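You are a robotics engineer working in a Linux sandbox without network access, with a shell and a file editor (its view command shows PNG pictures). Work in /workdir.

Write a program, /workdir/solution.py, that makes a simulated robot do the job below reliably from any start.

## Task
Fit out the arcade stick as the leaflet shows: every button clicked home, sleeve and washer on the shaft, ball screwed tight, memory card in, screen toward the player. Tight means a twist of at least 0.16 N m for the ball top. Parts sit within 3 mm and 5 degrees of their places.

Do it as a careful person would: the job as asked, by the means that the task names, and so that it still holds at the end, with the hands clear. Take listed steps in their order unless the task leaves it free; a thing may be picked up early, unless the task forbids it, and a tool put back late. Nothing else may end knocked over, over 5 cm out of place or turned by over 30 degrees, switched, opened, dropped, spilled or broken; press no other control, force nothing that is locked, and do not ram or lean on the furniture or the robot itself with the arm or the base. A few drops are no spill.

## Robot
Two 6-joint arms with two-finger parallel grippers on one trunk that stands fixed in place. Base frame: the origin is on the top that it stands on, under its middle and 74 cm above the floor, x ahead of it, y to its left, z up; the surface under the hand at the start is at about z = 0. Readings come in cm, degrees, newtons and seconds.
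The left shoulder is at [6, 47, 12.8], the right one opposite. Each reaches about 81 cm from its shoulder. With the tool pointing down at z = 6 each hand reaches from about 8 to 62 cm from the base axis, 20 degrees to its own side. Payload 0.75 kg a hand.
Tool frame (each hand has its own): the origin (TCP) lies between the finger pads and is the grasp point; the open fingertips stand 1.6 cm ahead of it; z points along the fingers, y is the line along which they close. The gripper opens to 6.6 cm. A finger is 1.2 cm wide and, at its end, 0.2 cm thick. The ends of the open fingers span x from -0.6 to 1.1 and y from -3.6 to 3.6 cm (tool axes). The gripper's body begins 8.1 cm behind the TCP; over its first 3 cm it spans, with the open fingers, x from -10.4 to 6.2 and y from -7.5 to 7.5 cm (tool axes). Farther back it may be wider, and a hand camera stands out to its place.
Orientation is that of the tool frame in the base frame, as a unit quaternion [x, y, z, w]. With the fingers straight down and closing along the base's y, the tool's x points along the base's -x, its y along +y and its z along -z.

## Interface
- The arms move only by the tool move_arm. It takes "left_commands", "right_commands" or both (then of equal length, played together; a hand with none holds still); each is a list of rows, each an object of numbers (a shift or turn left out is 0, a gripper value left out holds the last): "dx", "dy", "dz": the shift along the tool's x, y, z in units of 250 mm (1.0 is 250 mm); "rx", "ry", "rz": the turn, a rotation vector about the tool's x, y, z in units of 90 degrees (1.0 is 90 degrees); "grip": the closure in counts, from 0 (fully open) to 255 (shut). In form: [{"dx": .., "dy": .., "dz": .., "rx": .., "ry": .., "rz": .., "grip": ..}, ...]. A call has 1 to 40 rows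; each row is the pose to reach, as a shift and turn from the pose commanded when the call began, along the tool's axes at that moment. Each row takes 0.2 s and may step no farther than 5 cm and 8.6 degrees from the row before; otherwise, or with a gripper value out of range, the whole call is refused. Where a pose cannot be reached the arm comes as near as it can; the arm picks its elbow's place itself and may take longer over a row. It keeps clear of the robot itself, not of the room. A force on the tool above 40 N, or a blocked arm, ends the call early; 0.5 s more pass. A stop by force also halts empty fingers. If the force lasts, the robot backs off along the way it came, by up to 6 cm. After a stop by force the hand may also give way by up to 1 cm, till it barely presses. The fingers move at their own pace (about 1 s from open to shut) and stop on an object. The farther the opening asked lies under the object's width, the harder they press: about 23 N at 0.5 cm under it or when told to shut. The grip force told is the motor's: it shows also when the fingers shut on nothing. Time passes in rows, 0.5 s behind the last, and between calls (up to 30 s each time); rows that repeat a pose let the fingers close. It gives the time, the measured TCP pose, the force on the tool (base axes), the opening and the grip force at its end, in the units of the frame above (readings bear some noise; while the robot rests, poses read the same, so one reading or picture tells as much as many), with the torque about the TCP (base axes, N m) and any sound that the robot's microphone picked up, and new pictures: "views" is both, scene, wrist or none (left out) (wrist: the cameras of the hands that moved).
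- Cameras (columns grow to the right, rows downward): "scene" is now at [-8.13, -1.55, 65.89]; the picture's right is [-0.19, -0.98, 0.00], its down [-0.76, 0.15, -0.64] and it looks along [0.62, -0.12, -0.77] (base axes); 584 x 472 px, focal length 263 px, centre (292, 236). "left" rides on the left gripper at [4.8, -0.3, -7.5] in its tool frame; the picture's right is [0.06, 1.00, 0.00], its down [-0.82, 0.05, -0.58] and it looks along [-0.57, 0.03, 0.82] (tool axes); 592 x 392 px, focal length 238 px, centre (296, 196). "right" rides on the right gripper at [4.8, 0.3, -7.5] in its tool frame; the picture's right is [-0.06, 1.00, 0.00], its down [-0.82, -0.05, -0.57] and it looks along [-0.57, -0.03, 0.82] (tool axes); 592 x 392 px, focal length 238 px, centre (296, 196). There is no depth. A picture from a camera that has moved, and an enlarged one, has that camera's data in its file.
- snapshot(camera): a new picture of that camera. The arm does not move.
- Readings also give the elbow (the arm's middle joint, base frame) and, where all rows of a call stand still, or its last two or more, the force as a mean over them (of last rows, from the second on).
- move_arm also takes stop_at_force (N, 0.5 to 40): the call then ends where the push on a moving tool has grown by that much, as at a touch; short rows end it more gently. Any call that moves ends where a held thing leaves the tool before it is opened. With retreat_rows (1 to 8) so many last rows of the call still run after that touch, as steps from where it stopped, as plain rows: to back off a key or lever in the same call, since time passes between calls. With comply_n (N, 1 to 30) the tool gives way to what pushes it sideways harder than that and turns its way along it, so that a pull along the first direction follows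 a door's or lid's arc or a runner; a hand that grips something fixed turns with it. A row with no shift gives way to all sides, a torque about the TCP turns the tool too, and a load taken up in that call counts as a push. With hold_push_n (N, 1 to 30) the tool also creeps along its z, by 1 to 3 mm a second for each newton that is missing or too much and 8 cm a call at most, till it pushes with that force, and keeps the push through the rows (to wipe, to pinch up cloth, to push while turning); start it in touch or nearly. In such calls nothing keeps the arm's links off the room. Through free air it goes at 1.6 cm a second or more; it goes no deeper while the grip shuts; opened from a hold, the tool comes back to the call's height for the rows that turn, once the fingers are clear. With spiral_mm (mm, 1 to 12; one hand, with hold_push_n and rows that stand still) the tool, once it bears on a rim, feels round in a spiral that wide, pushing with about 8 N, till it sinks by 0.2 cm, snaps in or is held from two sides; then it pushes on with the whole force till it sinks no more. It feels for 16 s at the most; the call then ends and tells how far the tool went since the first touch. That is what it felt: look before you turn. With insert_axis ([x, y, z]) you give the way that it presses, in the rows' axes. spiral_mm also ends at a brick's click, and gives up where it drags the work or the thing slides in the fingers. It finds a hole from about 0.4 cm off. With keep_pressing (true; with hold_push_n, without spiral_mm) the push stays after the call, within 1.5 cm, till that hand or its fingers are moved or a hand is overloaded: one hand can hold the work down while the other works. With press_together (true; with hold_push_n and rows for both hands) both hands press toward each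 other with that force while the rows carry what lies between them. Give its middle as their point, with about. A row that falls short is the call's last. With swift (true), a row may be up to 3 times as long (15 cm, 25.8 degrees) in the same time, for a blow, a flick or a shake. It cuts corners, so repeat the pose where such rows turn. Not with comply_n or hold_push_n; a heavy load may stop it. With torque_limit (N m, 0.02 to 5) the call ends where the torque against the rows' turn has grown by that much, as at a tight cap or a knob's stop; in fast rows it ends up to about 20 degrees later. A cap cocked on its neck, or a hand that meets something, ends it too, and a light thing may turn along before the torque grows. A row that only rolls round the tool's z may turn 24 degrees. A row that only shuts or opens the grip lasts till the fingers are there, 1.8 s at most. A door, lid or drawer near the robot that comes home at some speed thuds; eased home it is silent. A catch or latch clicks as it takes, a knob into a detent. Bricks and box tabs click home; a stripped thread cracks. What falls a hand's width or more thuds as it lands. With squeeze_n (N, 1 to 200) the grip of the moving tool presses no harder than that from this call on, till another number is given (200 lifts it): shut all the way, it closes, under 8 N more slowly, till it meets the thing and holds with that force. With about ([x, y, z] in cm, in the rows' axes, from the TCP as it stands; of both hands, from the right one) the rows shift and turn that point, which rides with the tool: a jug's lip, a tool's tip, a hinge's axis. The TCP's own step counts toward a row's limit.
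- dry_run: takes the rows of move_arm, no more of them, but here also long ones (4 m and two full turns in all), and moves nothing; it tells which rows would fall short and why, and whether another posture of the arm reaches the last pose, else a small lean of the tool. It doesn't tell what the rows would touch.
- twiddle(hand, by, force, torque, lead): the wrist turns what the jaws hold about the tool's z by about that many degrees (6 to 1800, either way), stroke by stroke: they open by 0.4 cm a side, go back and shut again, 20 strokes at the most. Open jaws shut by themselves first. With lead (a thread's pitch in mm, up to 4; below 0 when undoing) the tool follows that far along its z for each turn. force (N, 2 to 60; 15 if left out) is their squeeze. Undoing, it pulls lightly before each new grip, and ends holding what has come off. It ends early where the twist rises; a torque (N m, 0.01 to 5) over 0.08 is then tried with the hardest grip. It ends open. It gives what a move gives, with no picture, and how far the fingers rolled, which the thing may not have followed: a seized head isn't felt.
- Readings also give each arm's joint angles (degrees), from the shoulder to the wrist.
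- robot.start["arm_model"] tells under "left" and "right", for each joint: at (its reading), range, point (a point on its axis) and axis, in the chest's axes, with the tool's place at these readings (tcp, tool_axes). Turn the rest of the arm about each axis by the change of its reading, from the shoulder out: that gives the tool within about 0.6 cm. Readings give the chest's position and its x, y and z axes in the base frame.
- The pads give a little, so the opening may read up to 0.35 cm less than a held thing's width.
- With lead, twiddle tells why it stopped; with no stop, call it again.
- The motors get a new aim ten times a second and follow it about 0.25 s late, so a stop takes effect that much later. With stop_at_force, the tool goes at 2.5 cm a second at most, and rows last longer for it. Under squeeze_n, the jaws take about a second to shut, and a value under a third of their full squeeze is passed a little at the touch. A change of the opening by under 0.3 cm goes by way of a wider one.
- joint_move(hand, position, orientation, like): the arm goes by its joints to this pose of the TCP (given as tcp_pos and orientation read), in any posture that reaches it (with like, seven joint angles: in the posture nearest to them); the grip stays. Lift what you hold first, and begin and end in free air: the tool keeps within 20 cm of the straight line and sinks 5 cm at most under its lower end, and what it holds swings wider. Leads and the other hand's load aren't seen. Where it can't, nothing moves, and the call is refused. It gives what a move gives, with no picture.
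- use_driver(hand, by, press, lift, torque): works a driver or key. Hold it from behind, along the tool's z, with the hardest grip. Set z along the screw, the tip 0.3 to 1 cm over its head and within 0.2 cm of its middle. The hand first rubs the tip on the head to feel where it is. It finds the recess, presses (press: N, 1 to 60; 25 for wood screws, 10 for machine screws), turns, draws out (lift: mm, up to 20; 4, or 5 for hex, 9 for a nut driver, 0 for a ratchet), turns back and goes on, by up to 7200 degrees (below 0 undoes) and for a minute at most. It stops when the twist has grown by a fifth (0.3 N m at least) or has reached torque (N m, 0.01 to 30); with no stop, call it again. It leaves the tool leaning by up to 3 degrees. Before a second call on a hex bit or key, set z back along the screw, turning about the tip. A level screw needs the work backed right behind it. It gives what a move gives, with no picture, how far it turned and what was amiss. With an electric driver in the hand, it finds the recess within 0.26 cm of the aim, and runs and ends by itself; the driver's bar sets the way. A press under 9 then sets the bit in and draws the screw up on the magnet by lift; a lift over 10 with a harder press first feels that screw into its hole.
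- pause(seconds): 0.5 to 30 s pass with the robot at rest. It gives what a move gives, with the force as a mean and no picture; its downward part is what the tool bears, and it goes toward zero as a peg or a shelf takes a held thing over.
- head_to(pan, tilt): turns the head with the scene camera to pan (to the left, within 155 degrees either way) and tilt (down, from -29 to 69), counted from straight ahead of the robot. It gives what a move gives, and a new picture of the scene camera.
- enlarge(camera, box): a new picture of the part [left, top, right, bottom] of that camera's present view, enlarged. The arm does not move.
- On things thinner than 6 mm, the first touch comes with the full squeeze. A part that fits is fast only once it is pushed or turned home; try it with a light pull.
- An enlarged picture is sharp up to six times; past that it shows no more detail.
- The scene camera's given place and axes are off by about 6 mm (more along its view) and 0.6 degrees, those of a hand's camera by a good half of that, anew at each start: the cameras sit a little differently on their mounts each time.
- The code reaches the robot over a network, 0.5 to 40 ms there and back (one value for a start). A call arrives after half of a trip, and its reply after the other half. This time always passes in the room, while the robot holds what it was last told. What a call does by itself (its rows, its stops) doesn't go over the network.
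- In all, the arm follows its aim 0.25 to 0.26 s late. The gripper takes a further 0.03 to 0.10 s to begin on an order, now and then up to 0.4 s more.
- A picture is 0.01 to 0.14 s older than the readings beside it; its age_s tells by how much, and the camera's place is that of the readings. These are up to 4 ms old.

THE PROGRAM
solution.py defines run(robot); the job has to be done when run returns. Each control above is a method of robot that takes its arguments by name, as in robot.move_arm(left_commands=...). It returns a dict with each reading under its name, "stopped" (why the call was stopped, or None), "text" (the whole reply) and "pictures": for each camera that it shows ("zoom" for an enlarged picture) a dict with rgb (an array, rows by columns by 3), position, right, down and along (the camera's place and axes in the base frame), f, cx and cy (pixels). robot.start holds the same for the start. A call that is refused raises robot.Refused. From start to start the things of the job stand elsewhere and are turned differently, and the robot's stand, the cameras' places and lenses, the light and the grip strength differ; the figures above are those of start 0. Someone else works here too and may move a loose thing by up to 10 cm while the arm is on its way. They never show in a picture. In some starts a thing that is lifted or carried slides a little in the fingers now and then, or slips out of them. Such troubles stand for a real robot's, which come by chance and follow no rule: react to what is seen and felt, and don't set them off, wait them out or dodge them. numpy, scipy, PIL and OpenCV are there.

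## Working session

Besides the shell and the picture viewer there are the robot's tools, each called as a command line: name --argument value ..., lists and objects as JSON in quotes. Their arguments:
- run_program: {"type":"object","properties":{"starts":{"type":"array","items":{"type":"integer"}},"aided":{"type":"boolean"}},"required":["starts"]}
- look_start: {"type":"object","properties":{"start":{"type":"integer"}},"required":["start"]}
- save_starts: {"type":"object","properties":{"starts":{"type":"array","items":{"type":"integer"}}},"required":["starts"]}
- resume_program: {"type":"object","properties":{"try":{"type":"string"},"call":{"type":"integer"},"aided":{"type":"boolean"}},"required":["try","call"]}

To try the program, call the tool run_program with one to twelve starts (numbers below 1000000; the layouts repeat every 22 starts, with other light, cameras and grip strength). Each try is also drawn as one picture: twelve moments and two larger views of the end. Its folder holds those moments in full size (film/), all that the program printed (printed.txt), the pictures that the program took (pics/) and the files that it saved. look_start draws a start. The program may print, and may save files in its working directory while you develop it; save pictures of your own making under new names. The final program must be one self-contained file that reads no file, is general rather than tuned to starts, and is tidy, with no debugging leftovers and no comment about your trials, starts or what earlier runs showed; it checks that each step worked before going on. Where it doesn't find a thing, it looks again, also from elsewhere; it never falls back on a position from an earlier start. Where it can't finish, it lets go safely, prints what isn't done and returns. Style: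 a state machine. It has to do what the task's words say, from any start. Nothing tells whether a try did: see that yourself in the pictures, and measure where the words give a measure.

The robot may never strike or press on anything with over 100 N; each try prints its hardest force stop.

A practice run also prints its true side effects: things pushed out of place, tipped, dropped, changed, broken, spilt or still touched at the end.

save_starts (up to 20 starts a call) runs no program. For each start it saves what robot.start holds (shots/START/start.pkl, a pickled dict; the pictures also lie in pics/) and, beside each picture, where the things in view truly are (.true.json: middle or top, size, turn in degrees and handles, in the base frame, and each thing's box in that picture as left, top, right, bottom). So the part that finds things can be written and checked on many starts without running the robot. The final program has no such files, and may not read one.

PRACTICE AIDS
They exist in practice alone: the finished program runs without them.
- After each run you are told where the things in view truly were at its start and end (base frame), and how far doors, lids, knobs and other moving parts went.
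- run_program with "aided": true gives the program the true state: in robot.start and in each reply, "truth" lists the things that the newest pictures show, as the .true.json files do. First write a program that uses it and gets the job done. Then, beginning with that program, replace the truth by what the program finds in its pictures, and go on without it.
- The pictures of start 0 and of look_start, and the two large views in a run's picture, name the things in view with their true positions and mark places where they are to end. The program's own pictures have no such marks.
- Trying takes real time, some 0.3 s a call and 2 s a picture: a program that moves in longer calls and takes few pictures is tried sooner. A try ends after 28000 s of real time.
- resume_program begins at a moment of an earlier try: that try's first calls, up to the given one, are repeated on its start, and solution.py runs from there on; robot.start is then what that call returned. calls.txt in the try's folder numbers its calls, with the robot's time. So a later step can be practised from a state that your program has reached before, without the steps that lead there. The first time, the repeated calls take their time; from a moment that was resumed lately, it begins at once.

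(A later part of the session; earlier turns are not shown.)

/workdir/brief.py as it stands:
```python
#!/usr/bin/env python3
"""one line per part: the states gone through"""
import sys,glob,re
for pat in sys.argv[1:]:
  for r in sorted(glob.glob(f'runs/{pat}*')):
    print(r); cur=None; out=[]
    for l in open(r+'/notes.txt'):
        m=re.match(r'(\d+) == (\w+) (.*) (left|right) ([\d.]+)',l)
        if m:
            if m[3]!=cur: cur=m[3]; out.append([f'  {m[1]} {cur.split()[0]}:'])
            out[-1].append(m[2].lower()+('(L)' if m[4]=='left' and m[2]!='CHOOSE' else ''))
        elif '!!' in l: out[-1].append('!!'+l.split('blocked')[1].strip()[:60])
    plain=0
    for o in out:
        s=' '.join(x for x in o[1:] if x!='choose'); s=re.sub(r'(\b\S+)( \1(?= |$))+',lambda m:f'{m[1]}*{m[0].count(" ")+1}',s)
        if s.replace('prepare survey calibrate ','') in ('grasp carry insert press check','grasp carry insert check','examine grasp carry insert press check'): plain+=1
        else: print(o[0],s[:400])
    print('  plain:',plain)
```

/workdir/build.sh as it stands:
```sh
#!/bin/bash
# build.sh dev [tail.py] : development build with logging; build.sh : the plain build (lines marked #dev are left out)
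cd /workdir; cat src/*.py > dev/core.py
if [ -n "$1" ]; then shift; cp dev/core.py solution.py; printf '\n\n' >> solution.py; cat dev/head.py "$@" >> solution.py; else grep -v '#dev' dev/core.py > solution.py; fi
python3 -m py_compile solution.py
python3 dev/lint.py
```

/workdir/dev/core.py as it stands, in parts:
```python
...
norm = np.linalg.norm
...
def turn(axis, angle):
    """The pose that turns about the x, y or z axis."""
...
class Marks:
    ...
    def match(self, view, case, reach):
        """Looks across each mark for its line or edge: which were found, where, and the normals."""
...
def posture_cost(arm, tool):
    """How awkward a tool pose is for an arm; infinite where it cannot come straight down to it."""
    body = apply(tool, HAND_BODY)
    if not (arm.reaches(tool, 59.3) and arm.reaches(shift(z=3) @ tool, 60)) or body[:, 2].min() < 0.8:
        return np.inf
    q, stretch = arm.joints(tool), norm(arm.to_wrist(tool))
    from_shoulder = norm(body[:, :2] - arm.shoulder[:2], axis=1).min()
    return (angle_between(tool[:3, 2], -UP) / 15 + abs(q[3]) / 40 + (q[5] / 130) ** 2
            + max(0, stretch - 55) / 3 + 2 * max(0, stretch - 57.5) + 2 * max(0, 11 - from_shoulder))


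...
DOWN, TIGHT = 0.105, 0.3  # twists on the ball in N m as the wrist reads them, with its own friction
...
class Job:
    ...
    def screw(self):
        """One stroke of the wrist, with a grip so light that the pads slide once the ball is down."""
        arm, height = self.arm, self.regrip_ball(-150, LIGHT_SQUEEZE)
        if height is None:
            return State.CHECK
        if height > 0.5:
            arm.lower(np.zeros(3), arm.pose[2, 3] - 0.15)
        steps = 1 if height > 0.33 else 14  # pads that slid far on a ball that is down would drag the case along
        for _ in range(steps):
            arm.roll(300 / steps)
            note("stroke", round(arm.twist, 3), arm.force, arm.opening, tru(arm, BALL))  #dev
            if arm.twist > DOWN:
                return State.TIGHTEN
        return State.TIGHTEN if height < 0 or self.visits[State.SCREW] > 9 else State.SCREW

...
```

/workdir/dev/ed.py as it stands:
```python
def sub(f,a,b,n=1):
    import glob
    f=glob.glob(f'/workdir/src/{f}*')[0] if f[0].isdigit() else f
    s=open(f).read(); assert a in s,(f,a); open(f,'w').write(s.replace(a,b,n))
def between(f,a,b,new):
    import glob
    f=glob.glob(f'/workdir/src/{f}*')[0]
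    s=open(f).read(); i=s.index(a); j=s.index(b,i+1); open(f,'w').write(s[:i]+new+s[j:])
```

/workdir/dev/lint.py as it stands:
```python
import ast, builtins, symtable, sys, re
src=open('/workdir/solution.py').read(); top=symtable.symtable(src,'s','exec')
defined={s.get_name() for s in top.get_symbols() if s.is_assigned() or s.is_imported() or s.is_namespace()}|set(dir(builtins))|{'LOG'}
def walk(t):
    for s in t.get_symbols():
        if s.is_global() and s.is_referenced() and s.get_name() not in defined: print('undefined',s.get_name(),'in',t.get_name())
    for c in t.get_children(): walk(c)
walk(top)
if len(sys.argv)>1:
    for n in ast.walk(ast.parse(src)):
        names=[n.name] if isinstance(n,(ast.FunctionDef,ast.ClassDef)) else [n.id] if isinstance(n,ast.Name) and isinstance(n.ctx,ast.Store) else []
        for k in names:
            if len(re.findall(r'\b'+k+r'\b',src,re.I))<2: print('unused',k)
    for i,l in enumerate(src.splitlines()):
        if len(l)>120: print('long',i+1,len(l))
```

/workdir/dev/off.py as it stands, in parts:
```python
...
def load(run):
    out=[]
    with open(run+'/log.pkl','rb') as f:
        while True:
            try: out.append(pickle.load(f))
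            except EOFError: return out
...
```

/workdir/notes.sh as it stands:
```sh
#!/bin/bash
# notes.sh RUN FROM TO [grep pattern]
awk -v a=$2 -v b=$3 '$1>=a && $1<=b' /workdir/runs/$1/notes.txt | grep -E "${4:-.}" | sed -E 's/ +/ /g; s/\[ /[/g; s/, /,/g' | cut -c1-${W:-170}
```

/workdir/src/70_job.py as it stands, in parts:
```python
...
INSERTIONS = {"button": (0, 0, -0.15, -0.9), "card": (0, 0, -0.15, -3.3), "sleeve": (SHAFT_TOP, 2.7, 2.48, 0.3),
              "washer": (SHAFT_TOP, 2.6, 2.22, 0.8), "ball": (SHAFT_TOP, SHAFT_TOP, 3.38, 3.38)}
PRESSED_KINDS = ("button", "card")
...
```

```bash
cd /workdir && ./brief.py 057 | cut -c1-200; grep -h calib runs/057*/notes.txt | grep -v == | cut -c1-220; W=130 ./notes.sh 057_start139 385 480 '==|held|aimed|lowered|swept|first|gripped|carry|examined|over_seat' | head -50; cat > /tmp/p.py <<'E'
import glob,re
for f in sorted(glob.glob('runs/04[14]*/notes.txt')+glob.glob('runs/05[57]*/notes.txt')):
    out=[];part=''
    for l in open(f):
        m=re.match(r'(\d+) == (\w+) (.*) (left|right)',l)
        if m: part=m[3]; side=m[4][0]
        m=re.match(r'\d+ (lowered|swept|first stroke) \[(.*?)\]',l)
        if m and 'ball' in part: out.append(m[1][0]+m[2].split()[2])
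    print(f[5:-10],side,*out)
E
python3 /tmp/p.py | paste - - 
```

```text
runs/057_start113
  290 memory: examine calibrate(L) grasp(L) put_down(L) examine(L) grasp carry insert press check
  414 ball: examine grasp put_down examine grasp carry insert thread screw*7 tighten check finish
  plain: 10
runs/057_start139
  339 sleeve: calibrate(L) grasp(L) carry(L) insert(L) check(L)
  373 washer: grasp(L) carry(L) insert(L) check(L)
  404 ball: examine(L) grasp(L) carry(L) insert(L) thread(L) screw(L)*6 tighten(L) screw(L) tighten(L) check(L) finish(L)
  plain: 9
13 calib right [ 0.02  0.04 -0.18  1.19  0.23 -2.68 -0.33  0.01 -0.03 -0.17 -0.14 -0.26  0.08  0.08] mount [ 5.57  0.36 -7.93] 1.0 res [0.01 0.02 0.02]
301 calib left [ 0.32 -0.01  0.15 -0.49  0.69  3.02 -0.04 -0.08  0.03  0.3  -0.22  0.33  0.06  0.01] mount [ 4.51 -0.4  -6.96] 1.0 res [0.01 0.01 0.01]
13 calib right [-0.27  0.17 -0.1   1.47  1.2  -0.16  0.21 -0.05 -0.    0.25 -0.44 -0.04  0.07  0.04] mount [ 5.17  0.08 -8.19] 1.0 res [0.01 0.02 0.01]
347 calib left [ 1.24 -0.15  0.18 -3.81  2.58 -0.33  0.07  0.04 -0.    0.56 -0.56  0.19  0.08  0.  ] mount [ 4.86 -0.45 -6.85] 1.0 res [0.02 0.02 0.01]
387 held [0.32 0.01 1.12 -0.15 -0.4 ] 0.98 3.66
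389 aimed [0.04 0.01 3.52 0.29 -0.43]
390 lowered [-0.01 0.05 2.55 0.02 0.5 ] [1.1 -4.9 4.9] []
393 swept [-0.01 0.1 2.31 0.06 0.09] [-2.2 4. -0.8] []
396 swept [-0.09 0.09 1.53 -0.02 0.39] [2.3 -6.9 0.5] []
398 held [0.32 0.01 1.11 -0.14 -0.46] 0.95 3.66
402 == CHECK washer left 584.2
404 over_seat [0.02 0.02 0.05 -0.25 0.25] 0.95 0.83
404 == CHOOSE ball top left 585.1
404 == EXAMINE ball top left 585.1
407 examined False 0 [0. 0. 1.] []
407 == CHOOSE ball top left 589.0
407 == GRASP ball top left 589.0
416 gripped [0.04 0.05 -0.07 0.28 0.26] 3.27 3.5 hold [-0.02 -0.06 1.98 0.01 -0.38]
418 held [-0.13 0.03 2.11 0.01 -0.38] 0.72 3.27
418 == CARRY ball top left 603.8
418 carry 4.7 [25.67 -4.69 10.15 0.13 0.36] [-69.07 44.95 44.48 -0.29 90.82 -52.97]
420 held [-0.05 0.04 1.97 0.01 -0.38] 0.64 3.27
420 == INSERT ball top left 607.5
423 held [-0.02 0.03 1.93 0.01 -0.38] 0.88 3.27
428 aimed [0.12 0.12 5.55 0.47 -0.54]
429 lowered [0.06 0.1 3.67 -0.34 1.51] [-2.1 5.7 -2.2] []
432 swept [-0.01 0.01 3.43 -0.05 0.08] [0.1 -2.5 3. ] []
435 swept [0. 0.05 3.43 0.16 -0.17] [0.4 -0.2 -0.5] []
438 swept [-0.03 0.05 3.41 0.25 -0.42] [-1.5 1.7 -0.9] []
438 == THREAD ball top left 649.0
440 held [-0.03 0.03 2.04 0.01 -0.38] 0.89 3.3
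440 first stroke [0.1 0.1 3.28 -0.15 -0.85] [2.6 -4.8 2.3] []
440 == SCREW ball top left 653.3
443 over_seat [-0.03 0.02 0.57 0.02 0.05] 0.69 0.98
450 == SCREW ball top left 669.7
453 over_seat [-0.03 0.02 0.46 0.06 0.05] 0.7 0.98
459 == SCREW ball top left 683.8
462 over_seat [-0.01 0.02 0.41 0. -0.04] 0.69 0.98
464 == SCREW ball top left 692.6
467 over_seat [-0.01 0.02 0.38 0.01 0.04] 0.69 0.97
469 == SCREW ball top left 701.5
472 over_seat [-0. 0.03 0.31 -0.04 0.04] 0.62 0.97
041_start53 r l3.3 f3.24	041_start66 r l3.33 f3.24
041_start67 r l3.29 f3.27	041_start68 r
041_start69 r l3.55 s3.3 f3.26	041_start70 l l3.39 s3.37 f3.22
041_start71 r l3.61 s3.3 f3.28	041_start72 r l3.45 s3.24 f3.38
041_start74 r l3.29 f3.26	041_start75 r l3.58 s3.29 f3.3
041_start76 r l3.32 f3.33	041_start95 r l3.45 s3.47 s3.41 s3.41 f3.27 l2.71 f2.96
044_start117 l l3.37 f3.22	044_start68 r l3.3 f3.29
044_start88 r l3.32 f3.26	044_start89 r l3.33 f3.31
044_start90 r l3.27 f3.24	044_start91 r l3.35 f3.46 l3.65 s3.41 s3.4 s3.41 f3.28
044_start92 r l3.25 f3.31	044_start93 r l3.33 f3.28
044_start94 r l3.55 s3.21 f3.3	044_start96 r l3.43 s3.32 f3.29
044_start97 r l3.3 f3.24	044_start98 r l3.33 f3.32
055_start33 r l3.37 f3.39	055_start34 r l3.31 f3.29
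055_start35 r l3.33 f3.35	055_start36 r l3.27 f3.31
055_start37 r l3.31 f3.36	055_start38 r l3.61 s3.31 f3.36
055_start39 r l3.26 f3.29	055_start40 r l3.63 s3.32 f3.32
055_start41 r l3.3 f3.28	055_start42 r l3.37 f3.18
055_start43 r l3.55 s3.28 f3.29	057_start113 r l3.34 f3.32
057_start139 l l3.67 s3.43 s3.43 s3.41 f3.28	
```

```bash
cd /workdir && sed -i 's/"ball": (SHAFT_TOP, SHAFT_TOP, 3.38, 3.38)/"ball": (SHAFT_TOP, SHAFT_TOP, 3.42, 3.42)/' src/70_job.py && ./build.sh dev
```

```text
(no output)
```

run_program --starts '[56,57,58,59,60,61,62,63,64,65,132,141]'

```text
start 56: the program ran to its end; ended at 820 s after 574 calls; force stops 0; side effects: none; picture: runs/058_start56/film.png
truly, at the start (base frame, cm): arcade stick case middle [28.5, -15.8, 4.5], turned -91.0 degrees; shaft sleeve middle [19.5, 7.0, 1.3], turned 131.0 degrees; dust washer middle [32.1, 9.7, 1.9], turned -89.0 degrees; memory card middle [43.0, 17.1, 3.3], turned 75.0 degrees; large red button middle [30.5, -37.3, 1.5], turned 40.0 degrees; large yellow button middle [19.2, -39.5, 1.5], turned 121.0 degrees; large green button middle [28.4, -47.3, 1.5], turned -158.0 degrees; large blue button middle [14.0, -3.9, 1.5], turned 126.0 degrees; large white button middle [40.9, -34.9, 1.5], turned 177.0 degrees; large purple button middle [49.6, -47.9, 1.5], turned -143.0 degrees; small orange button middle [14.9, -32.6, 1.5], turned 168.0 degrees; small pink button middle [16.0, -15.2, 1.5], turned 136.0 degrees; ball top middle [41.3, -18.4, 1.6], turned 78.0 degrees; leaflet middle [59.1, 53.0, 13.3], turned -90.0 degrees; red scrap tray middle [36.3, 34.0, 1.3], turned -90.0 degrees; new fan middle [23.3, 35.5, 2.8], turned -90.0 degrees
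truly, at the end (base frame, cm): arcade stick case middle [28.4, -15.8, 4.5], turned -90.0 degrees; shaft sleeve middle [27.2, -7.0, 6.6], turned 68.0 degrees; dust washer middle [27.3, -7.0, 5.4], turned -91.0 degrees; memory card middle [34.6, -13.6, 5.0], turned -90.0 degrees; large red button middle [23.8, -16.6, 4.6], turned 81.0 degrees; large yellow button middle [25.1, -20.4, 4.6], turned 141.0 degrees; large green button middle [25.1, -24.2, 4.6], turned -101.0 degrees; large blue button middle [27.8, -17.3, 4.6], turned 105.0 degrees; large white button middle [29.1, -21.1, 4.6], turned -169.0 degrees; large purple button middle [29.1, -24.9, 4.6], turned -101.0 degrees; small orange button middle [34.6, -22.7, 4.6], turned 156.0 degrees; small pink button middle [34.6, -26.5, 4.6], turned 172.0 degrees; ball top middle [27.2, -7.0, 9.7], turned -103.0 degrees; new fan middle [23.3, 35.5, 2.8], turned -90.0 degrees; red scrap tray middle [36.3, 34.0, 1.3], turned -90.0 degrees; fan holder middle [23.3, 35.5, 0.9], turned -90.0 degrees
The arcade stick is fitted out.

start 57: the program ran to its end; ended at 837 s after 600 calls; force stops 0; side effects: none; picture: runs/058_start57/film.png
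truly, at the start (base frame, cm): arcade stick case middle [33.5, -13.1, 4.5], turned -88.0 degrees; shaft sleeve middle [48.7, -2.9, 1.3], turned -64.0 degrees; dust washer middle [38.5, 7.2, 1.9], turned -95.0 degrees; memory card middle [40.6, 18.9, 3.3], turned 64.0 degrees; large red button middle [30.9, -39.3, 1.5], turned -25.0 degrees; large yellow button middle [50.3, -25.1, 1.5], turned 140.0 degrees; large green button middle [46.6, -8.9, 1.5], turned 118.0 degrees; large blue button middle [13.6, -22.3, 1.5], turned -79.0 degrees; large white button middle [22.9, -33.0, 1.5], turned 66.0 degrees; large purple button middle [31.2, -49.6, 1.5], turned 112.0 degrees; small orange button middle [42.6, -34.3, 1.5], turned -75.0 degrees; small pink button middle [34.2, -32.1, 1.5], turned 50.0 degrees; ball top middle [49.4, 7.4, 1.6], turned 24.0 degrees; peg holder middle [38.5, 7.2, 1.2], turned -95.0 degrees; leaflet middle [64.2, -14.0, 13.3], turned -90.0 degrees; new fan middle [28.3, 35.5, 2.8], turned -90.0 degrees
truly, at the end (base frame, cm): arcade stick case middle [33.5, -13.0, 4.5], turned -89.0 degrees; shaft sleeve middle [32.1, -4.3, 6.6], turned -119.0 degrees; dust washer middle [32.1, -4.3, 5.4], turned -149.0 degrees; memory card middle [39.7, -10.6, 5.0], turned -89.0 degrees; large red button middle [28.9, -13.9, 4.6], turned 26.0 degrees; large yellow button middle [30.3, -17.7, 4.6], turned 93.0 degrees; large green button middle [30.4, -21.5, 4.6], turned 154.0 degrees; large blue button middle [32.9, -14.5, 4.6], turned -100.0 degrees; large white button middle [34.3, -18.3, 4.6], turned 79.0 degrees; large purple button middle [34.4, -22.1, 4.6], turned 170.0 degrees; small orange button middle [39.9, -19.7, 4.6], turned -49.0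 degrees; small pink button middle [40.0, -23.5, 4.6], turned 24.0 degrees; ball top middle [32.1, -4.2, 9.7], turned 74.0 degrees; new fan middle [28.3, 35.5, 2.8], turned -90.0 degrees; fan holder middle [28.3, 35.5, 0.9], turned -90.0 degrees; memory module middle [25.0, -62.5, 2.4], turned 0.0 degrees
The arcade stick is fitted out.

start 58: the program ran to its end; ended at 707 s after 532 calls; force stops 0; side effects: none; picture: runs/058_start58/film.png
truly, at the start (base frame, cm): arcade stick case middle [33.3, -14.0, 4.5], turned -90.0 degrees; shaft sleeve middle [15.4, -12.6, 1.3], turned -146.0 degrees; dust washer middle [35.5, 6.9, 1.9], turned -94.0 degrees; memory card middle [32.6, 15.9, 3.3], turned -114.0 degrees; large red button middle [30.2, -47.8, 1.5], turned -31.0 degrees; large yellow button middle [32.3, -34.0, 1.5], turned 31.0 degrees; large green button middle [37.8, -41.2, 1.5], turned 159.0 degrees; large blue button middle [51.0, -17.2, 1.5], turned -169.0 degrees; large white button middle [45.9, -5.6, 1.5], turned -27.0 degrees; large purple button middle [8.3, -31.6, 1.5], turned -72.0 degrees; small orange button middle [44.7, -37.7, 1.5], turned -106.0 degrees; small pink button middle [51.0, -40.8, 1.5], turned 124.0 degrees; ball top middle [18.0, 6.4, 1.6], turned -116.0 degrees; red scrap tray middle [41.3, 34.0, 1.3], turned -90.0 degrees; new fan middle [28.3, 35.5, 2.8], turned -90.0 degrees; fan holder middle [28.3, 35.5, 0.9], turned -90.0 degrees
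truly, at the end (base frame, cm): arcade stick case middle [33.3, -14.0, 4.5], turned -90.0 degrees; shaft sleeve middle [32.1, -5.2, 6.6], turned 147.0 degrees; dust washer middle [32.0, -5.3, 5.4], turned -139.0 degrees; memory card middle [39.5, -11.8, 5.0], turned -90.0 degrees; large red button middle [28.7, -14.8, 4.6], turned 11.0 degrees; large yellow button middle [30.0, -18.6, 4.6], turned 57.0 degrees; large green button middle [30.0, -22.4, 4.6], turned 177.0 degrees; large blue button middle [32.7, -15.5, 4.6], turned 179.0 degrees; large white button middle [34.0, -19.3, 4.6], turned 11.0 degrees; large purple button middle [34.0, -23.1, 4.6], turned -101.0 degrees; small orange button middle [39.5, -20.8, 4.6], turned -55.0 degrees; small pink button middle [39.5, -24.6, 4.6], turned 168.0 degrees; ball top middle [32.1, -5.2, 9.7], turned -22.0 degrees; new fan middle [28.3, 35.5, 2.8], turned -90.0 degrees; fan holder middle [28.3, 35.5, 0.9], turned -90.0 degrees; memory module middle [25.0, -62.5, 2.4], turned 0.0 degrees
The arcade stick is fitted out.

start 59: the program ran to its end; ended at 754 s after 562 calls; force stops 0; side effects: none; picture: runs/058_start59/film.png
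truly, at the start (base frame, cm): arcade stick case middle [33.6, -11.9, 4.5], turned -90.0 degrees; shaft sleeve middle [46.3, 11.9, 1.3], turned -10.0 degrees; dust washer middle [33.2, 6.7, 1.9], turned -87.0 degrees; memory card middle [19.6, 4.1, 3.3], turned 98.0 degrees; large red button middle [8.3, -21.8, 1.5], turned 179.0 degrees; large yellow button middle [34.6, -48.9, 1.5], turned -102.0 degrees; large green button middle [33.5, -30.1, 1.5], turned -11.0 degrees; large blue button middle [50.2, -13.4, 1.5], turned 99.0 degrees; large white button middle [35.6, -43.1, 1.5], turned -167.0 degrees; large purple button middle [49.8, -35.6, 1.5], turned 21.0 degrees; small orange button middle [27.9, -39.0, 1.5], turned 127.0 degrees; small pink button middle [50.0, -6.9, 1.5], turned -16.0 degrees; ball top middle [20.4, -11.4, 1.6], turned -161.0 degrees; new fan middle [28.3, 35.5, 2.8], turned -90.0 degrees; red scrap tray middle [41.3, 34.0, 1.3], turned -90.0 degrees; leaflet middle [64.2, 53.0, 13.3], turned -90.0 degrees
truly, at the end (base frame, cm): arcade stick case middle [33.0, -12.4, 4.5], turned -88.0 degrees; shaft sleeve middle [31.4, -3.6, 6.6], turned -13.0 degrees; dust washer middle [31.4, -3.6, 5.4], turned -57.0 degrees; memory card middle [39.1, -9.9, 5.0], turned -88.0 degrees; large red button middle [28.5, -13.3, 4.6], turned 150.0 degrees; large yellow button middle [29.9, -17.1, 4.6], turned -53.0 degrees; large green button middle [30.1, -20.9, 4.6], turned -54.0 degrees; large blue button middle [32.5, -13.9, 4.6], turned 103.0 degrees; large white button middle [33.9, -17.6, 4.6], turned -147.0 degrees; large purple button middle [34.1, -21.4, 4.6], turned 13.0 degrees; small orange button middle [39.5, -18.9, 4.6], turned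 148.0 degrees; small pink button middle [39.7, -22.7, 4.6], turned -9.0 degrees; ball top middle [31.5, -3.6, 9.7], turned 6.0 degrees; new fan middle [28.3, 35.5, 2.8], turned -90.0 degrees; fan holder middle [28.3, 35.5, 0.9], turned -90.0 degrees; memory module middle [25.0, -62.6, 2.4], turned 0.0 degrees
The arcade stick is fitted out.

start 60: the program ran to its end; ended at 847 s after 587 calls; force stops 0; side effects: none; picture: runs/058_start60/film.png
truly, at the start (base frame, cm): arcade stick case middle [30.2, -15.4, 4.5], turned -95.0 degrees; shaft sleeve middle [15.2, 5.0, 1.3], turned -97.0 degrees; dust washer middle [29.1, 4.6, 1.9], turned -84.0 degrees; memory card middle [33.7, 12.4, 3.3], turned -173.0 degrees; large red button middle [43.7, -24.4, 1.5], turned 166.0 degrees; large yellow button middle [16.4, -13.0, 1.5], turned 153.0 degrees; large green button middle [14.5, -27.3, 1.5], turned -122.0 degrees; large blue button middle [48.2, -39.7, 1.5], turned 12.0 degrees; large white button middle [14.6, -35.4, 1.5], turned 44.0 degrees; large purple button middle [44.9, -15.0, 1.5], turned -167.0 degrees; small orange button middle [35.1, -40.5, 1.5], turned -85.0 degrees; small pink button middle [43.9, -45.9, 1.5], turned 151.0 degrees; ball top middle [45.9, 7.0, 1.6], turned -166.0 degrees; peg holder middle [29.1, 4.6, 1.2], turned -84.0 degrees; leaflet middle [59.2, -14.0, 13.3], turned -90.0 degrees; new fan middle [23.3, 35.5, 2.8], turned -90.0 degrees
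truly, at the end (base frame, cm): arcade stick case middle [30.2, -15.4, 4.5], turned -95.0 degrees; shaft sleeve middle [29.7, -6.5, 6.6], turned -179.0 degrees; dust washer middle [29.7, -6.5, 5.4], turned -150.0 degrees; memory card middle [36.6, -13.7, 5.0], turned -95.0 degrees; large red button middle [25.5, -15.8, 4.6], turned -92.0 degrees; large yellow button middle [26.5, -19.7, 4.6], turned 98.0 degrees; large green button middle [26.2, -23.5, 4.6], turned -139.0 degrees; large blue button middle [29.5, -16.8, 4.6], turned -2.0 degrees; large white button middle [30.5, -20.7, 4.6], turned 45.0 degrees; large purple button middle [30.2, -24.5, 4.6], turned 172.0 degrees; small orange button middle [35.8, -22.7, 4.6], turned -62.0 degrees; small pink button middle [35.5, -26.4, 4.6], turned -173.0 degrees; ball top middle [29.7, -6.5, 9.7], turned -111.0 degrees; new fan middle [23.3, 35.5, 2.8], turned -90.0 degrees; fan holder middle [23.3, 35.5, 0.9], turned -90.0 degrees; red scrap tray middle [36.3, 34.0, 1.3], turned -90.0 degrees
The arcade stick is fitted out.

start 61: the program ran to its end; ended at 886 s after 628 calls; force stops 0; side effects: none; picture: runs/058_start61/film.png
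truly, at the start (base frame, cm): arcade stick case middle [22.3, -19.6, 4.5], turned -115.0 degrees; shaft sleeve middle [45.5, -17.7, 1.3], turned 167.0 degrees; dust washer middle [25.5, 2.4, 1.9], turned -89.0 degrees; memory card middle [23.9, 10.4, 3.3], turned 49.0 degrees; large red button middle [33.2, -43.3, 1.5], turned 33.0 degrees; large yellow button middle [41.4, -39.9, 1.5], turned -161.0 degrees; large green button middle [46.7, -29.5, 1.5], turned 38.0 degrees; large blue button middle [48.7, -39.6, 1.5], turned 146.0 degrees; large white button middle [40.5, 0.5, 1.5], turned -139.0 degrees; large purple button middle [44.3, -47.9, 1.5], turned 152.0 degrees; small orange button middle [49.6, -22.7, 1.5], turned 145.0 degrees; small pink button middle [40.7, -16.4, 1.5], turned 64.0 degrees; ball top middle [35.8, 11.3, 1.6], turned 94.0 degrees; new fan middle [28.3, 30.5, 2.8], turned -90.0 degrees; leaflet middle [64.2, 48.0, 13.3], turned -90.0 degrees; red scrap tray middle [41.3, 29.0, 1.3], turned -90.0 degrees
truly, at the end (base frame, cm): arcade stick case middle [22.2, -19.9, 4.5], turned -114.0 degrees; shaft sleeve middle [24.7, -11.4, 6.6], turned 113.0 degrees; dust washer middle [24.7, -11.4, 5.4], turned -173.0 degrees; memory card middle [28.8, -20.4, 5.0], turned -114.0 degrees; large red button middle [17.6, -18.7, 4.6], turned 123.0 degrees; large yellow button middle [17.2, -22.7, 4.6], turned -149.0 degrees; large green button middle [15.7, -26.2, 4.6], turned 104.0 degrees; large blue button middle [21.0, -21.0, 4.6], turned -148.0 degrees; large white button middle [20.6, -25.0, 4.6], turned -125.0 degrees; large purple button middle [19.0, -28.5, 4.6], turned -149.0 degrees; small orange button middle [25.0, -28.7, 4.6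], turned 130.0 degrees; small pink button middle [23.4, -32.1, 4.6], turned 63.0 degrees; ball top middle [24.7, -11.4, 9.7], turned -93.0 degrees; new fan middle [28.3, 30.5, 2.8], turned -90.0 degrees; fan holder middle [28.3, 30.5, 0.9], turned -90.0 degrees; memory module middle [25.0, -67.5, 2.4], turned 0.0 degrees
The arcade stick is fitted out.

start 62: the program ran to its end; ended at 810 s after 591 calls; force stops 0; side effects: none; picture: runs/058_start62/film.png
truly, at the start (base frame, cm): arcade stick case middle [28.3, -14.0, 4.5], turned -90.0 degrees; shaft sleeve middle [19.6, 14.6, 1.3], turned -37.0 degrees; dust washer middle [27.2, 5.7, 1.9], turned -87.0 degrees; memory card middle [32.5, 12.4, 3.3], turned 153.0 degrees; large red button middle [11.5, -19.4, 1.5], turned 138.0 degrees; large yellow button middle [43.3, -7.4, 1.5], turned 96.0 degrees; large green button middle [27.0, -42.6, 1.5], turned -80.0 degrees; large blue button middle [16.8, -34.4, 1.5], turned 68.0 degrees; large white button middle [39.5, -33.9, 1.5], turned -167.0 degrees; large purple button middle [42.8, -20.6, 1.5], turned 129.0 degrees; small orange button middle [31.2, -31.3, 1.5], turned -98.0 degrees; small pink button middle [41.8, -26.9, 1.5], turned -93.0 degrees; ball top middle [12.2, 7.2, 1.6], turned 132.0 degrees; peg holder middle [27.2, 5.7, 1.2], turned -87.0 degrees; leaflet middle [59.4, -10.0, 13.3], turned -88.0 degrees; red scrap tray middle [36.3, 34.0, 1.3], turned -90.0 degrees
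truly, at the end (base frame, cm): arcade stick case middle [28.0, -14.2, 4.5], turned -89.0 degrees; shaft sleeve middle [26.6, -5.4, 6.6], turned -53.0 degrees; dust washer middle [26.6, -5.3, 5.4], turned -122.0 degrees; memory card middle [34.2, -11.8, 5.0], turned -89.0 degrees; large red button middle [23.4, -15.1, 4.6], turned 124.0 degrees; large yellow button middle [24.8, -18.8, 4.6], turned 96.0 degrees; large green button middle [24.9, -22.6, 4.6], turned -56.0 degrees; large blue button middle [27.5, -15.7, 4.6], turned 75.0 degrees; large white button middle [28.8, -19.5, 4.6], turned -137.0 degrees; large purple button middle [28.9, -23.3, 4.6], turned 124.0 degrees; small orange button middle [34.4, -20.9, 4.6], turned 27.0 degrees; small pink button middle [34.4, -24.7, 4.6], turned -77.0 degrees; ball top middle [26.7, -5.4, 9.7], turned -134.0 degrees; new fan middle [23.3, 35.5, 2.8], turned -90.0 degrees; red scrap tray middle [36.3, 34.0, 1.3], turned -90.0 degrees; fan holder middle [23.3, 35.5, 0.9], turned -90.0 degrees
The arcade stick is fitted out.

start 63: the program ran to its end; ended at 716 s after 551 calls; force stops 0; side effects: none; picture: runs/058_start63/film.png
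truly, at the start (base frame, cm): arcade stick case middle [29.1, -15.8, 4.5], turned -90.0 degrees; shaft sleeve middle [5.4, -11.3, 1.3], turned -9.0 degrees; dust washer middle [32.2, 9.6, 1.9], turned -98.0 degrees; memory card middle [14.0, 2.0, 3.3], turned 5.0 degrees; large red button middle [11.1, -16.1, 1.5], turned -117.0 degrees; large yellow button middle [43.4, -20.7, 1.5], turned -30.0 degrees; large green button middle [23.5, -37.7, 1.5], turned -122.0 degrees; large blue button middle [42.3, -49.8, 1.5], turned 122.0 degrees; large white button middle [31.9, -36.2, 1.5], turned 77.0 degrees; large purple button middle [33.1, -42.2, 1.5], turned 171.0 degrees; small orange button middle [16.2, -34.7, 1.5], turned 92.0 degrees; small pink button middle [43.0, -26.7, 1.5], turned -5.0 degrees; ball top middle [45.7, -6.1, 1.6], turned 32.0 degrees; leaflet middle [59.1, 53.0, 13.3], turned -90.0 degrees; red scrap tray middle [36.3, 34.0, 1.3], turned -90.0 degrees; new fan middle [23.3, 35.5, 2.8], turned -90.0 degrees
truly, at the end (base frame, cm): arcade stick case middle [29.0, -15.8, 4.5], turned -90.0 degrees; shaft sleeve middle [27.7, -7.1, 6.6], turned 38.0 degrees; dust washer middle [27.7, -7.1, 5.4], turned -155.0 degrees; memory card middle [35.2, -13.6, 5.0], turned -90.0 degrees; large red button middle [24.4, -16.7, 4.6], turned -116.0 degrees; large yellow button middle [25.7, -20.4, 4.6], turned -34.0 degrees; large green button middle [25.7, -24.2, 4.6], turned -102.0 degrees; large blue button middle [28.4, -17.3, 4.6], turned -161.0 degrees; large white button middle [29.7, -21.1, 4.6], turned 101.0 degrees; large purple button middle [29.7, -24.9, 4.6], turned -159.0 degrees; small orange button middle [35.2, -22.6, 4.6], turned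 80.0 degrees; small pink button middle [35.2, -26.4, 4.6], turned 7.0 degrees; ball top middle [27.8, -7.0, 9.7], turned 138.0 degrees; new fan middle [23.3, 35.5, 2.8], turned -90.0 degrees; fan holder middle [23.3, 35.5, 0.9], turned -90.0 degrees; red scrap tray middle [36.3, 34.0, 1.3], turned -90.0 degrees
orange button: GRASP was cut short (out of reach)
The arcade stick is fitted out.

start 64: the program ran to its end; ended at 786 s after 547 calls; force stops 0; side effects: none; picture: runs/058_start64/film.png
truly, at the start (base frame, cm): arcade stick case middle [26.1, -14.2, 4.5], turned 83.0 degrees; shaft sleeve middle [30.9, 15.7, 1.3], turned -23.0 degrees; dust washer middle [37.6, 6.2, 1.9], turned -86.0 degrees; memory card middle [36.6, 16.6, 3.3], turned 129.0 degrees; large red button middle [24.1, -41.3, 1.5], turned 101.0 degrees; large yellow button middle [34.3, -33.7, 1.5], turned -125.0 degrees; large green button middle [31.5, -40.1, 1.5], turned 50.0 degrees; large blue button middle [42.7, -49.8, 1.5], turned -114.0 degrees; large white button middle [50.3, -43.7, 1.5], turned 130.0 degrees; large purple button middle [40.0, -35.1, 1.5], turned 2.0 degrees; small orange button middle [41.4, -7.7, 1.5], turned 88.0 degrees; small pink button middle [28.3, -47.5, 1.5], turned 112.0 degrees; ball top middle [47.3, -8.7, 1.6], turned 122.0 degrees; red scrap tray middle [41.3, 34.0, 1.3], turned -90.0 degrees; new fan middle [28.3, 35.5, 2.8], turned -90.0 degrees; fan holder middle [28.3, 35.5, 0.9], turned -90.0 degrees
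truly, at the end (base frame, cm): arcade stick case middle [26.0, -14.3, 4.5], turned 83.0 degrees; shaft sleeve middle [26.1, -23.2, 6.6], turned -51.0 degrees; dust washer middle [26.1, -23.1, 5.4], turned -92.0 degrees; memory card middle [19.6, -15.7, 5.0], turned 83.0 degrees; large red button middle [30.7, -14.1, 4.6], turned 163.0 degrees; large yellow button middle [29.8, -10.1, 4.6], turned 22.0 degrees; large green button middle [30.3, -6.4, 4.6], turned -10.0 degrees; large blue button middle [26.8, -12.9, 4.6], turned -19.0 degrees; large white button middle [26.0, -8.9, 4.6], turned 161.0 degrees; large purple button middle [26.4, -5.2, 4.6], turned -18.0 degrees; small orange button middle [20.7, -6.8, 4.6], turned 81.0 degrees; small pink button middle [21.2, -3.0, 4.6], turned 123.0 degrees; ball top middle [26.1, -23.2, 9.7], turned 160.0 degrees; new fan middle [28.3, 35.5, 2.8], turned -90.0 degrees; fan holder middle [28.3, 35.5, 0.9], turned -90.0 degrees; memory module middle [25.0, -62.6, 2.4], turned 0.0 degrees
The arcade stick is fitted out.

start 65: the program ran to its end; ended at 751 s after 540 calls; force stops 0; side effects: none; picture: runs/058_start65/film.png
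truly, at the start (base frame, cm): arcade stick case middle [30.0, -15.7, 4.5], turned -94.0 degrees; shaft sleeve middle [14.9, -5.8, 1.3], turned 140.0 degrees; dust washer middle [28.8, 5.8, 1.9], turned -78.0 degrees; memory card middle [46.5, 10.8, 3.3], turned -108.0 degrees; large red button middle [11.7, -19.5, 1.5], turned 76.0 degrees; large yellow button middle [38.9, -33.9, 1.5], turned -7.0 degrees; large green button middle [22.0, -37.1, 1.5], turned 170.0 degrees; large blue button middle [8.9, -3.9, 1.5], turned -98.0 degrees; large white button middle [42.2, -47.7, 1.5], turned -169.0 degrees; large purple button middle [11.5, -35.0, 1.5], turned 47.0 degrees; small orange button middle [19.7, -45.1, 1.5], turned -170.0 degrees; small pink button middle [32.1, -44.0, 1.5], turned 13.0 degrees; ball top middle [16.6, 1.1, 1.6], turned -4.0 degrees; leaflet middle [59.2, 53.0, 13.3], turned -90.0 degrees; red scrap tray middle [36.3, 34.0, 1.3], turned -90.0 degrees; new fan middle [23.3, 35.5, 2.8], turned -90.0 degrees
truly, at the end (base frame, cm): arcade stick case middle [30.0, -15.6, 4.5], turned -94.0 degrees; shaft sleeve middle [29.4, -6.8, 6.6], turned 79.0 degrees; dust washer middle [29.4, -6.8, 5.4], turned -145.0 degrees; memory card middle [36.4, -13.9, 5.0], turned -94.0 degrees; large red button middle [25.4, -16.1, 4.6], turned 119.0 degrees; large yellow button middle [26.4, -20.0, 4.6], turned 75.0 degrees; large green button middle [26.2, -23.8, 4.6], turned -172.0 degrees; large blue button middle [29.3, -17.1, 4.6], turned -32.0 degrees; large white button middle [30.4, -21.0, 4.6], turned -111.0 degrees; large purple button middle [30.1, -24.8, 4.6], turned 30.0 degrees; small orange button middle [35.7, -22.9, 4.6], turned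 -150.0 degrees; small pink button middle [35.5, -26.7, 4.6], turned 53.0 degrees; ball top middle [29.4, -6.8, 9.7], turned 83.0 degrees; new fan middle [23.3, 35.5, 2.8], turned -90.0 degrees; fan holder middle [23.3, 35.5, 0.9], turned -90.0 degrees; red scrap tray middle [36.3, 34.0, 1.3], turned -90.0 degrees
The arcade stick is fitted out.

start 132: the program ran to its end; ended at 924 s after 671 calls; force stops 0; side effects: none; picture: runs/058_start132/film.png
truly, at the start (base frame, cm): arcade stick case middle [26.4, -18.9, 4.5], turned 179.0 degrees; shaft sleeve middle [36.0, 13.1, 1.3], turned -81.0 degrees; dust washer middle [25.0, -3.0, 1.9], turned -89.0 degrees; memory card middle [33.3, 17.3, 3.3], turned 4.0 degrees; large red button middle [43.9, -41.3, 1.5], turned -6.0 degrees; large yellow button middle [48.3, -21.7, 1.5], turned 59.0 degrees; large green button middle [36.5, -37.3, 1.5], turned -29.0 degrees; large blue button middle [41.8, -3.7, 1.5], turned 20.0 degrees; large white button middle [47.4, -31.8, 1.5], turned -69.0 degrees; large purple button middle [16.5, -38.0, 1.5], turned -53.0 degrees; small orange button middle [37.5, 1.7, 1.5], turned 71.0 degrees; small pink button middle [47.1, -8.2, 1.5], turned -80.0 degrees; ball top middle [47.7, -1.9, 1.6], turned 18.0 degrees; red scrap tray middle [41.3, 34.0, 1.3], turned -90.0 degrees; new fan middle [28.3, 35.5, 2.8], turned -90.0 degrees; fan holder middle [28.3, 35.5, 0.9], turned -90.0 degrees
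truly, at the end (base frame, cm): arcade stick case middle [26.2, -19.2, 4.5], turned 179.0 degrees; shaft sleeve middle [35.0, -18.2, 6.6], turned -103.0 degrees; dust washer middle [35.0, -18.1, 5.4], turned -59.0 degrees; memory card middle [28.2, -25.4, 5.0], turned 179.0 degrees; large red button middle [25.5, -14.6, 4.6], turned 16.0 degrees; large yellow button middle [21.7, -15.8, 4.6], turned 54.0 degrees; large green button middle [17.9, -15.7, 4.6], turned 0.0 degrees; large blue button middle [24.7, -18.5, 4.6], turned 25.0 degrees; large white button middle [20.9, -19.7, 4.6], turned -57.0 degrees; large purple button middle [17.1, -19.6, 4.6], turned -17.0 degrees; small orange button middle [19.3, -25.2, 4.6], turned 84.0 degrees; small pink button middle [15.5, -25.1, 4.6], turned -49.0 degrees; ball top middle [35.0, -18.2, 9.7], turned 77.0 degrees; new fan middle [28.3, 35.5, 2.8], turned -90.0 degrees; fan holder middle [28.3, 35.5, 0.9], turned -90.0 degrees; memory module middle [25.0, -62.5, 2.4], turned 0.0 degrees
The arcade stick is fitted out.

start 141: the program ran to its end; ended at 936 s after 630 calls; force stops 0; side effects: none; picture: runs/058_start141/film.png
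truly, at the start (base frame, cm): arcade stick case middle [29.1, -15.8, 4.5], turned -93.0 degrees; shaft sleeve middle [9.1, 7.5, 0.7], turned 73.0 degrees; dust washer middle [18.9, 5.4, 1.9], turned -85.0 degrees; memory card middle [17.2, 14.2, 3.3], turned 179.0 degrees; large red button middle [13.7, -10.7, 1.5], turned 45.0 degrees; large yellow button middle [41.4, -34.8, 1.5], turned -36.0 degrees; large green button middle [13.8, -35.9, 1.5], turned -69.0 degrees; large blue button middle [45.2, -24.5, 1.5], turned -9.0 degrees; large white button middle [10.5, -23.8, 1.5], turned -60.0 degrees; large purple button middle [43.6, -14.4, 1.5], turned -148.0 degrees; small orange button middle [27.6, -46.8, 1.5], turned 7.0 degrees; small pink button middle [39.1, 4.7, 1.5], turned 2.0 degrees; ball top middle [25.3, 0.1, 1.7], turned -17.0 degrees; peg holder middle [18.9, 5.4, 1.2], turned -85.0 degrees; leaflet middle [59.8, -16.0, 13.3], turned -89.0 degrees; new fan middle [23.3, 35.5, 2.8], turned -90.0 degrees
truly, at the end (base frame, cm): arcade stick case middle [29.1, -15.7, 4.5], turned -93.0 degrees; shaft sleeve middle [28.4, -6.9, 6.6], turned 122.0 degrees; dust washer middle [28.4, -6.9, 5.4], turned -134.0 degrees; memory card middle [35.5, -13.8, 5.0], turned -93.0 degrees; large red button middle [24.5, -16.3, 4.6], turned 23.0 degrees; large yellow button middle [25.6, -20.2, 4.6], turned -16.0 degrees; large green button middle [25.4, -24.0, 4.6], turned -81.0 degrees; large blue button middle [28.5, -17.2, 4.6], turned 16.0 degrees; large white button middle [29.6, -21.1, 4.6], turned -104.0 degrees; large purple button middle [29.4, -24.9, 4.6], turned -128.0 degrees; small orange button middle [35.0, -22.9, 4.6], turned 45.0 degrees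; small pink button middle [34.8, -26.7, 4.6], turned -13.0 degrees; ball top middle [28.4, -6.9, 9.7], turned 97.0 degrees; new fan middle [23.3, 35.5, 2.8], turned -90.0 degrees; fan holder middle [23.3, 35.5, 0.9], turned -90.0 degrees; red scrap tray middle [36.3, 34.0, 1.3], turned -90.0 degrees
The arcade stick is fitted out.
```

```bash
cd /workdir && ./brief.py 058 | grep -v "plain\|ball: examine grasp carry insert thread screw\*7 tighten check finish" | cut -c1-220; grep -h twists runs/058*/notes.txt | awk '{print $(NF-3),$(NF-2),$(NF-1)}' | paste - - - - - -; n=$(grep -m1 "!! blocked" runs/058_start63/notes.txt | cut -d' ' -f1); W=140 ./notes.sh 058_start63 $((n-6)) $((n+1)); cat > /tmp/a.py <<E
from off import *
for n,name,kw,r in load('runs/058_start63'):
    if 'out of reach' in r['text']: print(n,len(kw.get('right_commands',[])),[l[:400] for l in r['text'].splitlines() if 'reach' in l or 'right_joint' in l or 'right_tcp' in l])
E
./py /tmp/a.py
```

```text
runs/058_start132
  283 memory: examine calibrate(L) grasp(L) put_down(L) examine(L) grasp carry insert press check
  424 ball: examine grasp put_down examine grasp carry insert thread screw*5 tighten screw tighten screw*3 tighten check finish
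runs/058_start141
  341 sleeve: grasp put_down grasp carry insert check
  419 ball: examine grasp put_down examine grasp put_down examine grasp carry insert thread screw*8 tighten check finish
runs/058_start56
  292 memory: examine calibrate(L) grasp(L) put_down(L) examine(L) grasp carry insert press check
  398 washer: grasp(L) carry(L) insert(L) check(L)
  429 ball: examine(L) grasp carry insert thread screw*7 tighten check finish
runs/058_start57
  294 memory: examine calibrate(L) grasp(L) put_down(L) examine(L) grasp carry insert press check
  367 sleeve: grasp survey grasp carry insert check
  433 ball: examine grasp(L) put_down(L) examine(L) grasp carry insert thread screw*7 tighten check finish
runs/058_start58
  242 orange: grasp survey grasp carry insert press check
runs/058_start59
  321 sleeve: calibrate(L) grasp(L) carry(L) insert(L) check(L)
  360 washer: grasp(L) carry(L) insert(L) check(L)
  385 ball: examine(L) grasp carry insert thread screw*5 tighten screw*3 tighten check finish
runs/058_start60
  277 memory: examine calibrate(L) grasp(L) put_down(L) examine(L) grasp carry insert press check
  413 ball: examine grasp(L) put_down(L) examine(L) grasp carry insert thread screw*7 tighten check finish
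runs/058_start61
  396 ball: examine grasp examine calibrate(L) examine(L) grasp(L) put_down(L) examine(L) grasp carry insert thread screw*2 tighten screw*5 tighten check finish
runs/058_start62
  319 sleeve: calibrate(L) grasp(L) carry(L)*2 insert(L) check(L)
  396 ball: examine grasp carry insert thread screw*3 tighten screw*2 tighten screw*3 tighten check finish
runs/058_start63
  234 orange: grasp !!out of reach recover survey grasp carry insert press check
runs/058_start64
  76 blue: grasp survey grasp carry insert press check
  292 memory: examine calibrate(L) grasp(L) carry(L) insert(L) press(L) check(L)
runs/058_start65
  285 memory: examine calibrate(L) grasp(L) put_down(L) examine(L) grasp carry insert press check
0.04 0.03 0.04]	0.05 0.03 0.06]	0.33 0.31 0.54]	0.32 0.32 0.38]	0.31 0.3 0.54]	0.31 0.36 0.33]
0.31 0.34 0.32]	0.03 0.03 0.03]	0.33 0.31 0.35]	0.29 0.33 0.54]	0.02 0.02 0.06]	0.35 0.31 0.37]
0.07 0.07 0.05]	0.06 0.04 0.06]	0.3 0.32 0.31]	0.26 0.34 0.39]	0.61] heard: snap	0.31 0.6 ]
234 over_seat [-0. 0.01 0.02 -0.19 -0.06] 1.0 1.0
234 check 0.01561740132585765 []
234 == CHOOSE orange button right 320.4
234 choose 0.2 right 0.2 [17.15 -34.01 3.07 0. -0. ]
234 == GRASP orange button right 320.4
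236 locate True 0.86 0.88 [16.18 -34.41 0. 0. -0. ] []
238 locate False 0 0.91 [16.18 -34.37 0. 0. -0. ] []
239 !! blocked out of reach 
239 == RECOVER orange button right 329.4
239 5 ['right_tcp_pos: [16.72, -34.43, 3.67]', 'right_joint angles: [51.2, -24.6, 0.0, 153.7, -1.8, 49.9, 36.8]', "right hand out of reach, approached as far as the arm can: row 3 (row 3: the arm would meet the robot's body; short by 0.3 cm and 0.0 degrees)"]
```

```bash
cd /workdir && cat > /tmp/p.py <<'E'
import glob,re
T={True:[],False:[]}
for f in sorted(glob.glob('runs/05[578]*/notes.txt')):
    for l in open(f):
        m=re.match(r'(\d+) == (\w+) (.*) (left|right)',l)
        if m: st=m[2]
        m=re.match(r'\d+ over_seat \[(.*?)\]',l)
        if m and st=='SCREW': h=float(m[1].split()[2])
        m=re.match(r'\d+ stroke (\S+)',l)
        if m: tw=float(m[1])
        m=re.match(r'\d+ twists \[(.*?)\]',l)
        if m: T[max(map(float,m[1].split()))>.24].append((h,round(tw,2)))
for k in T: print(k,sorted(T[k]))
E
python3 /tmp/p.py
```

```text
True [(-0.04, 0.14), (-0.03, 0.11), (-0.01, 0.11), (-0.01, 0.2), (0.0, 0.11), (-0.0, 0.13), (0.0, 0.13), (0.0, 0.16), (-0.0, 0.18), (0.01, 0.12), (0.01, 0.16), (0.01, 0.18), (0.01, 0.19), (0.01, 0.19), (0.01, 0.19), (0.01, 0.21), (0.02, 0.13), (0.02, 0.15), (0.02, 0.25), (0.03, 0.11), (0.03, 0.17), (0.03, 0.23), (0.04, 0.14), (0.04, 0.21), (0.16, 0.19)]
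False [(0.09, 0.11), (0.15, 0.11), (0.18, 0.11), (0.2, 0.11), (0.2, 0.12), (0.23, 0.1), (0.34, 0.11), (0.35, 0.11), (0.45, 0.11)]
```

```bash
cd /workdir && cat > /tmp/e.py <<'E'
from ed import *
sub('50','''    from_shoulder = norm(body[:, :2] - arm.shoulder[:2], axis=1).min()
''','''    from_shoulder = ((body - arm.shoulder) @ turn("z", q[0])[:3, 0]).min()
''')
sub('70','''            if arm.twist > DOWN:
''','''            if arm.twist > DOWN * (1.3 if height > 0.12 else 1):
''')
E
./py /tmp/e.py; ./build.sh; python3 dev/lint.py x; ./build.sh dev
```

```text
(no output)
```

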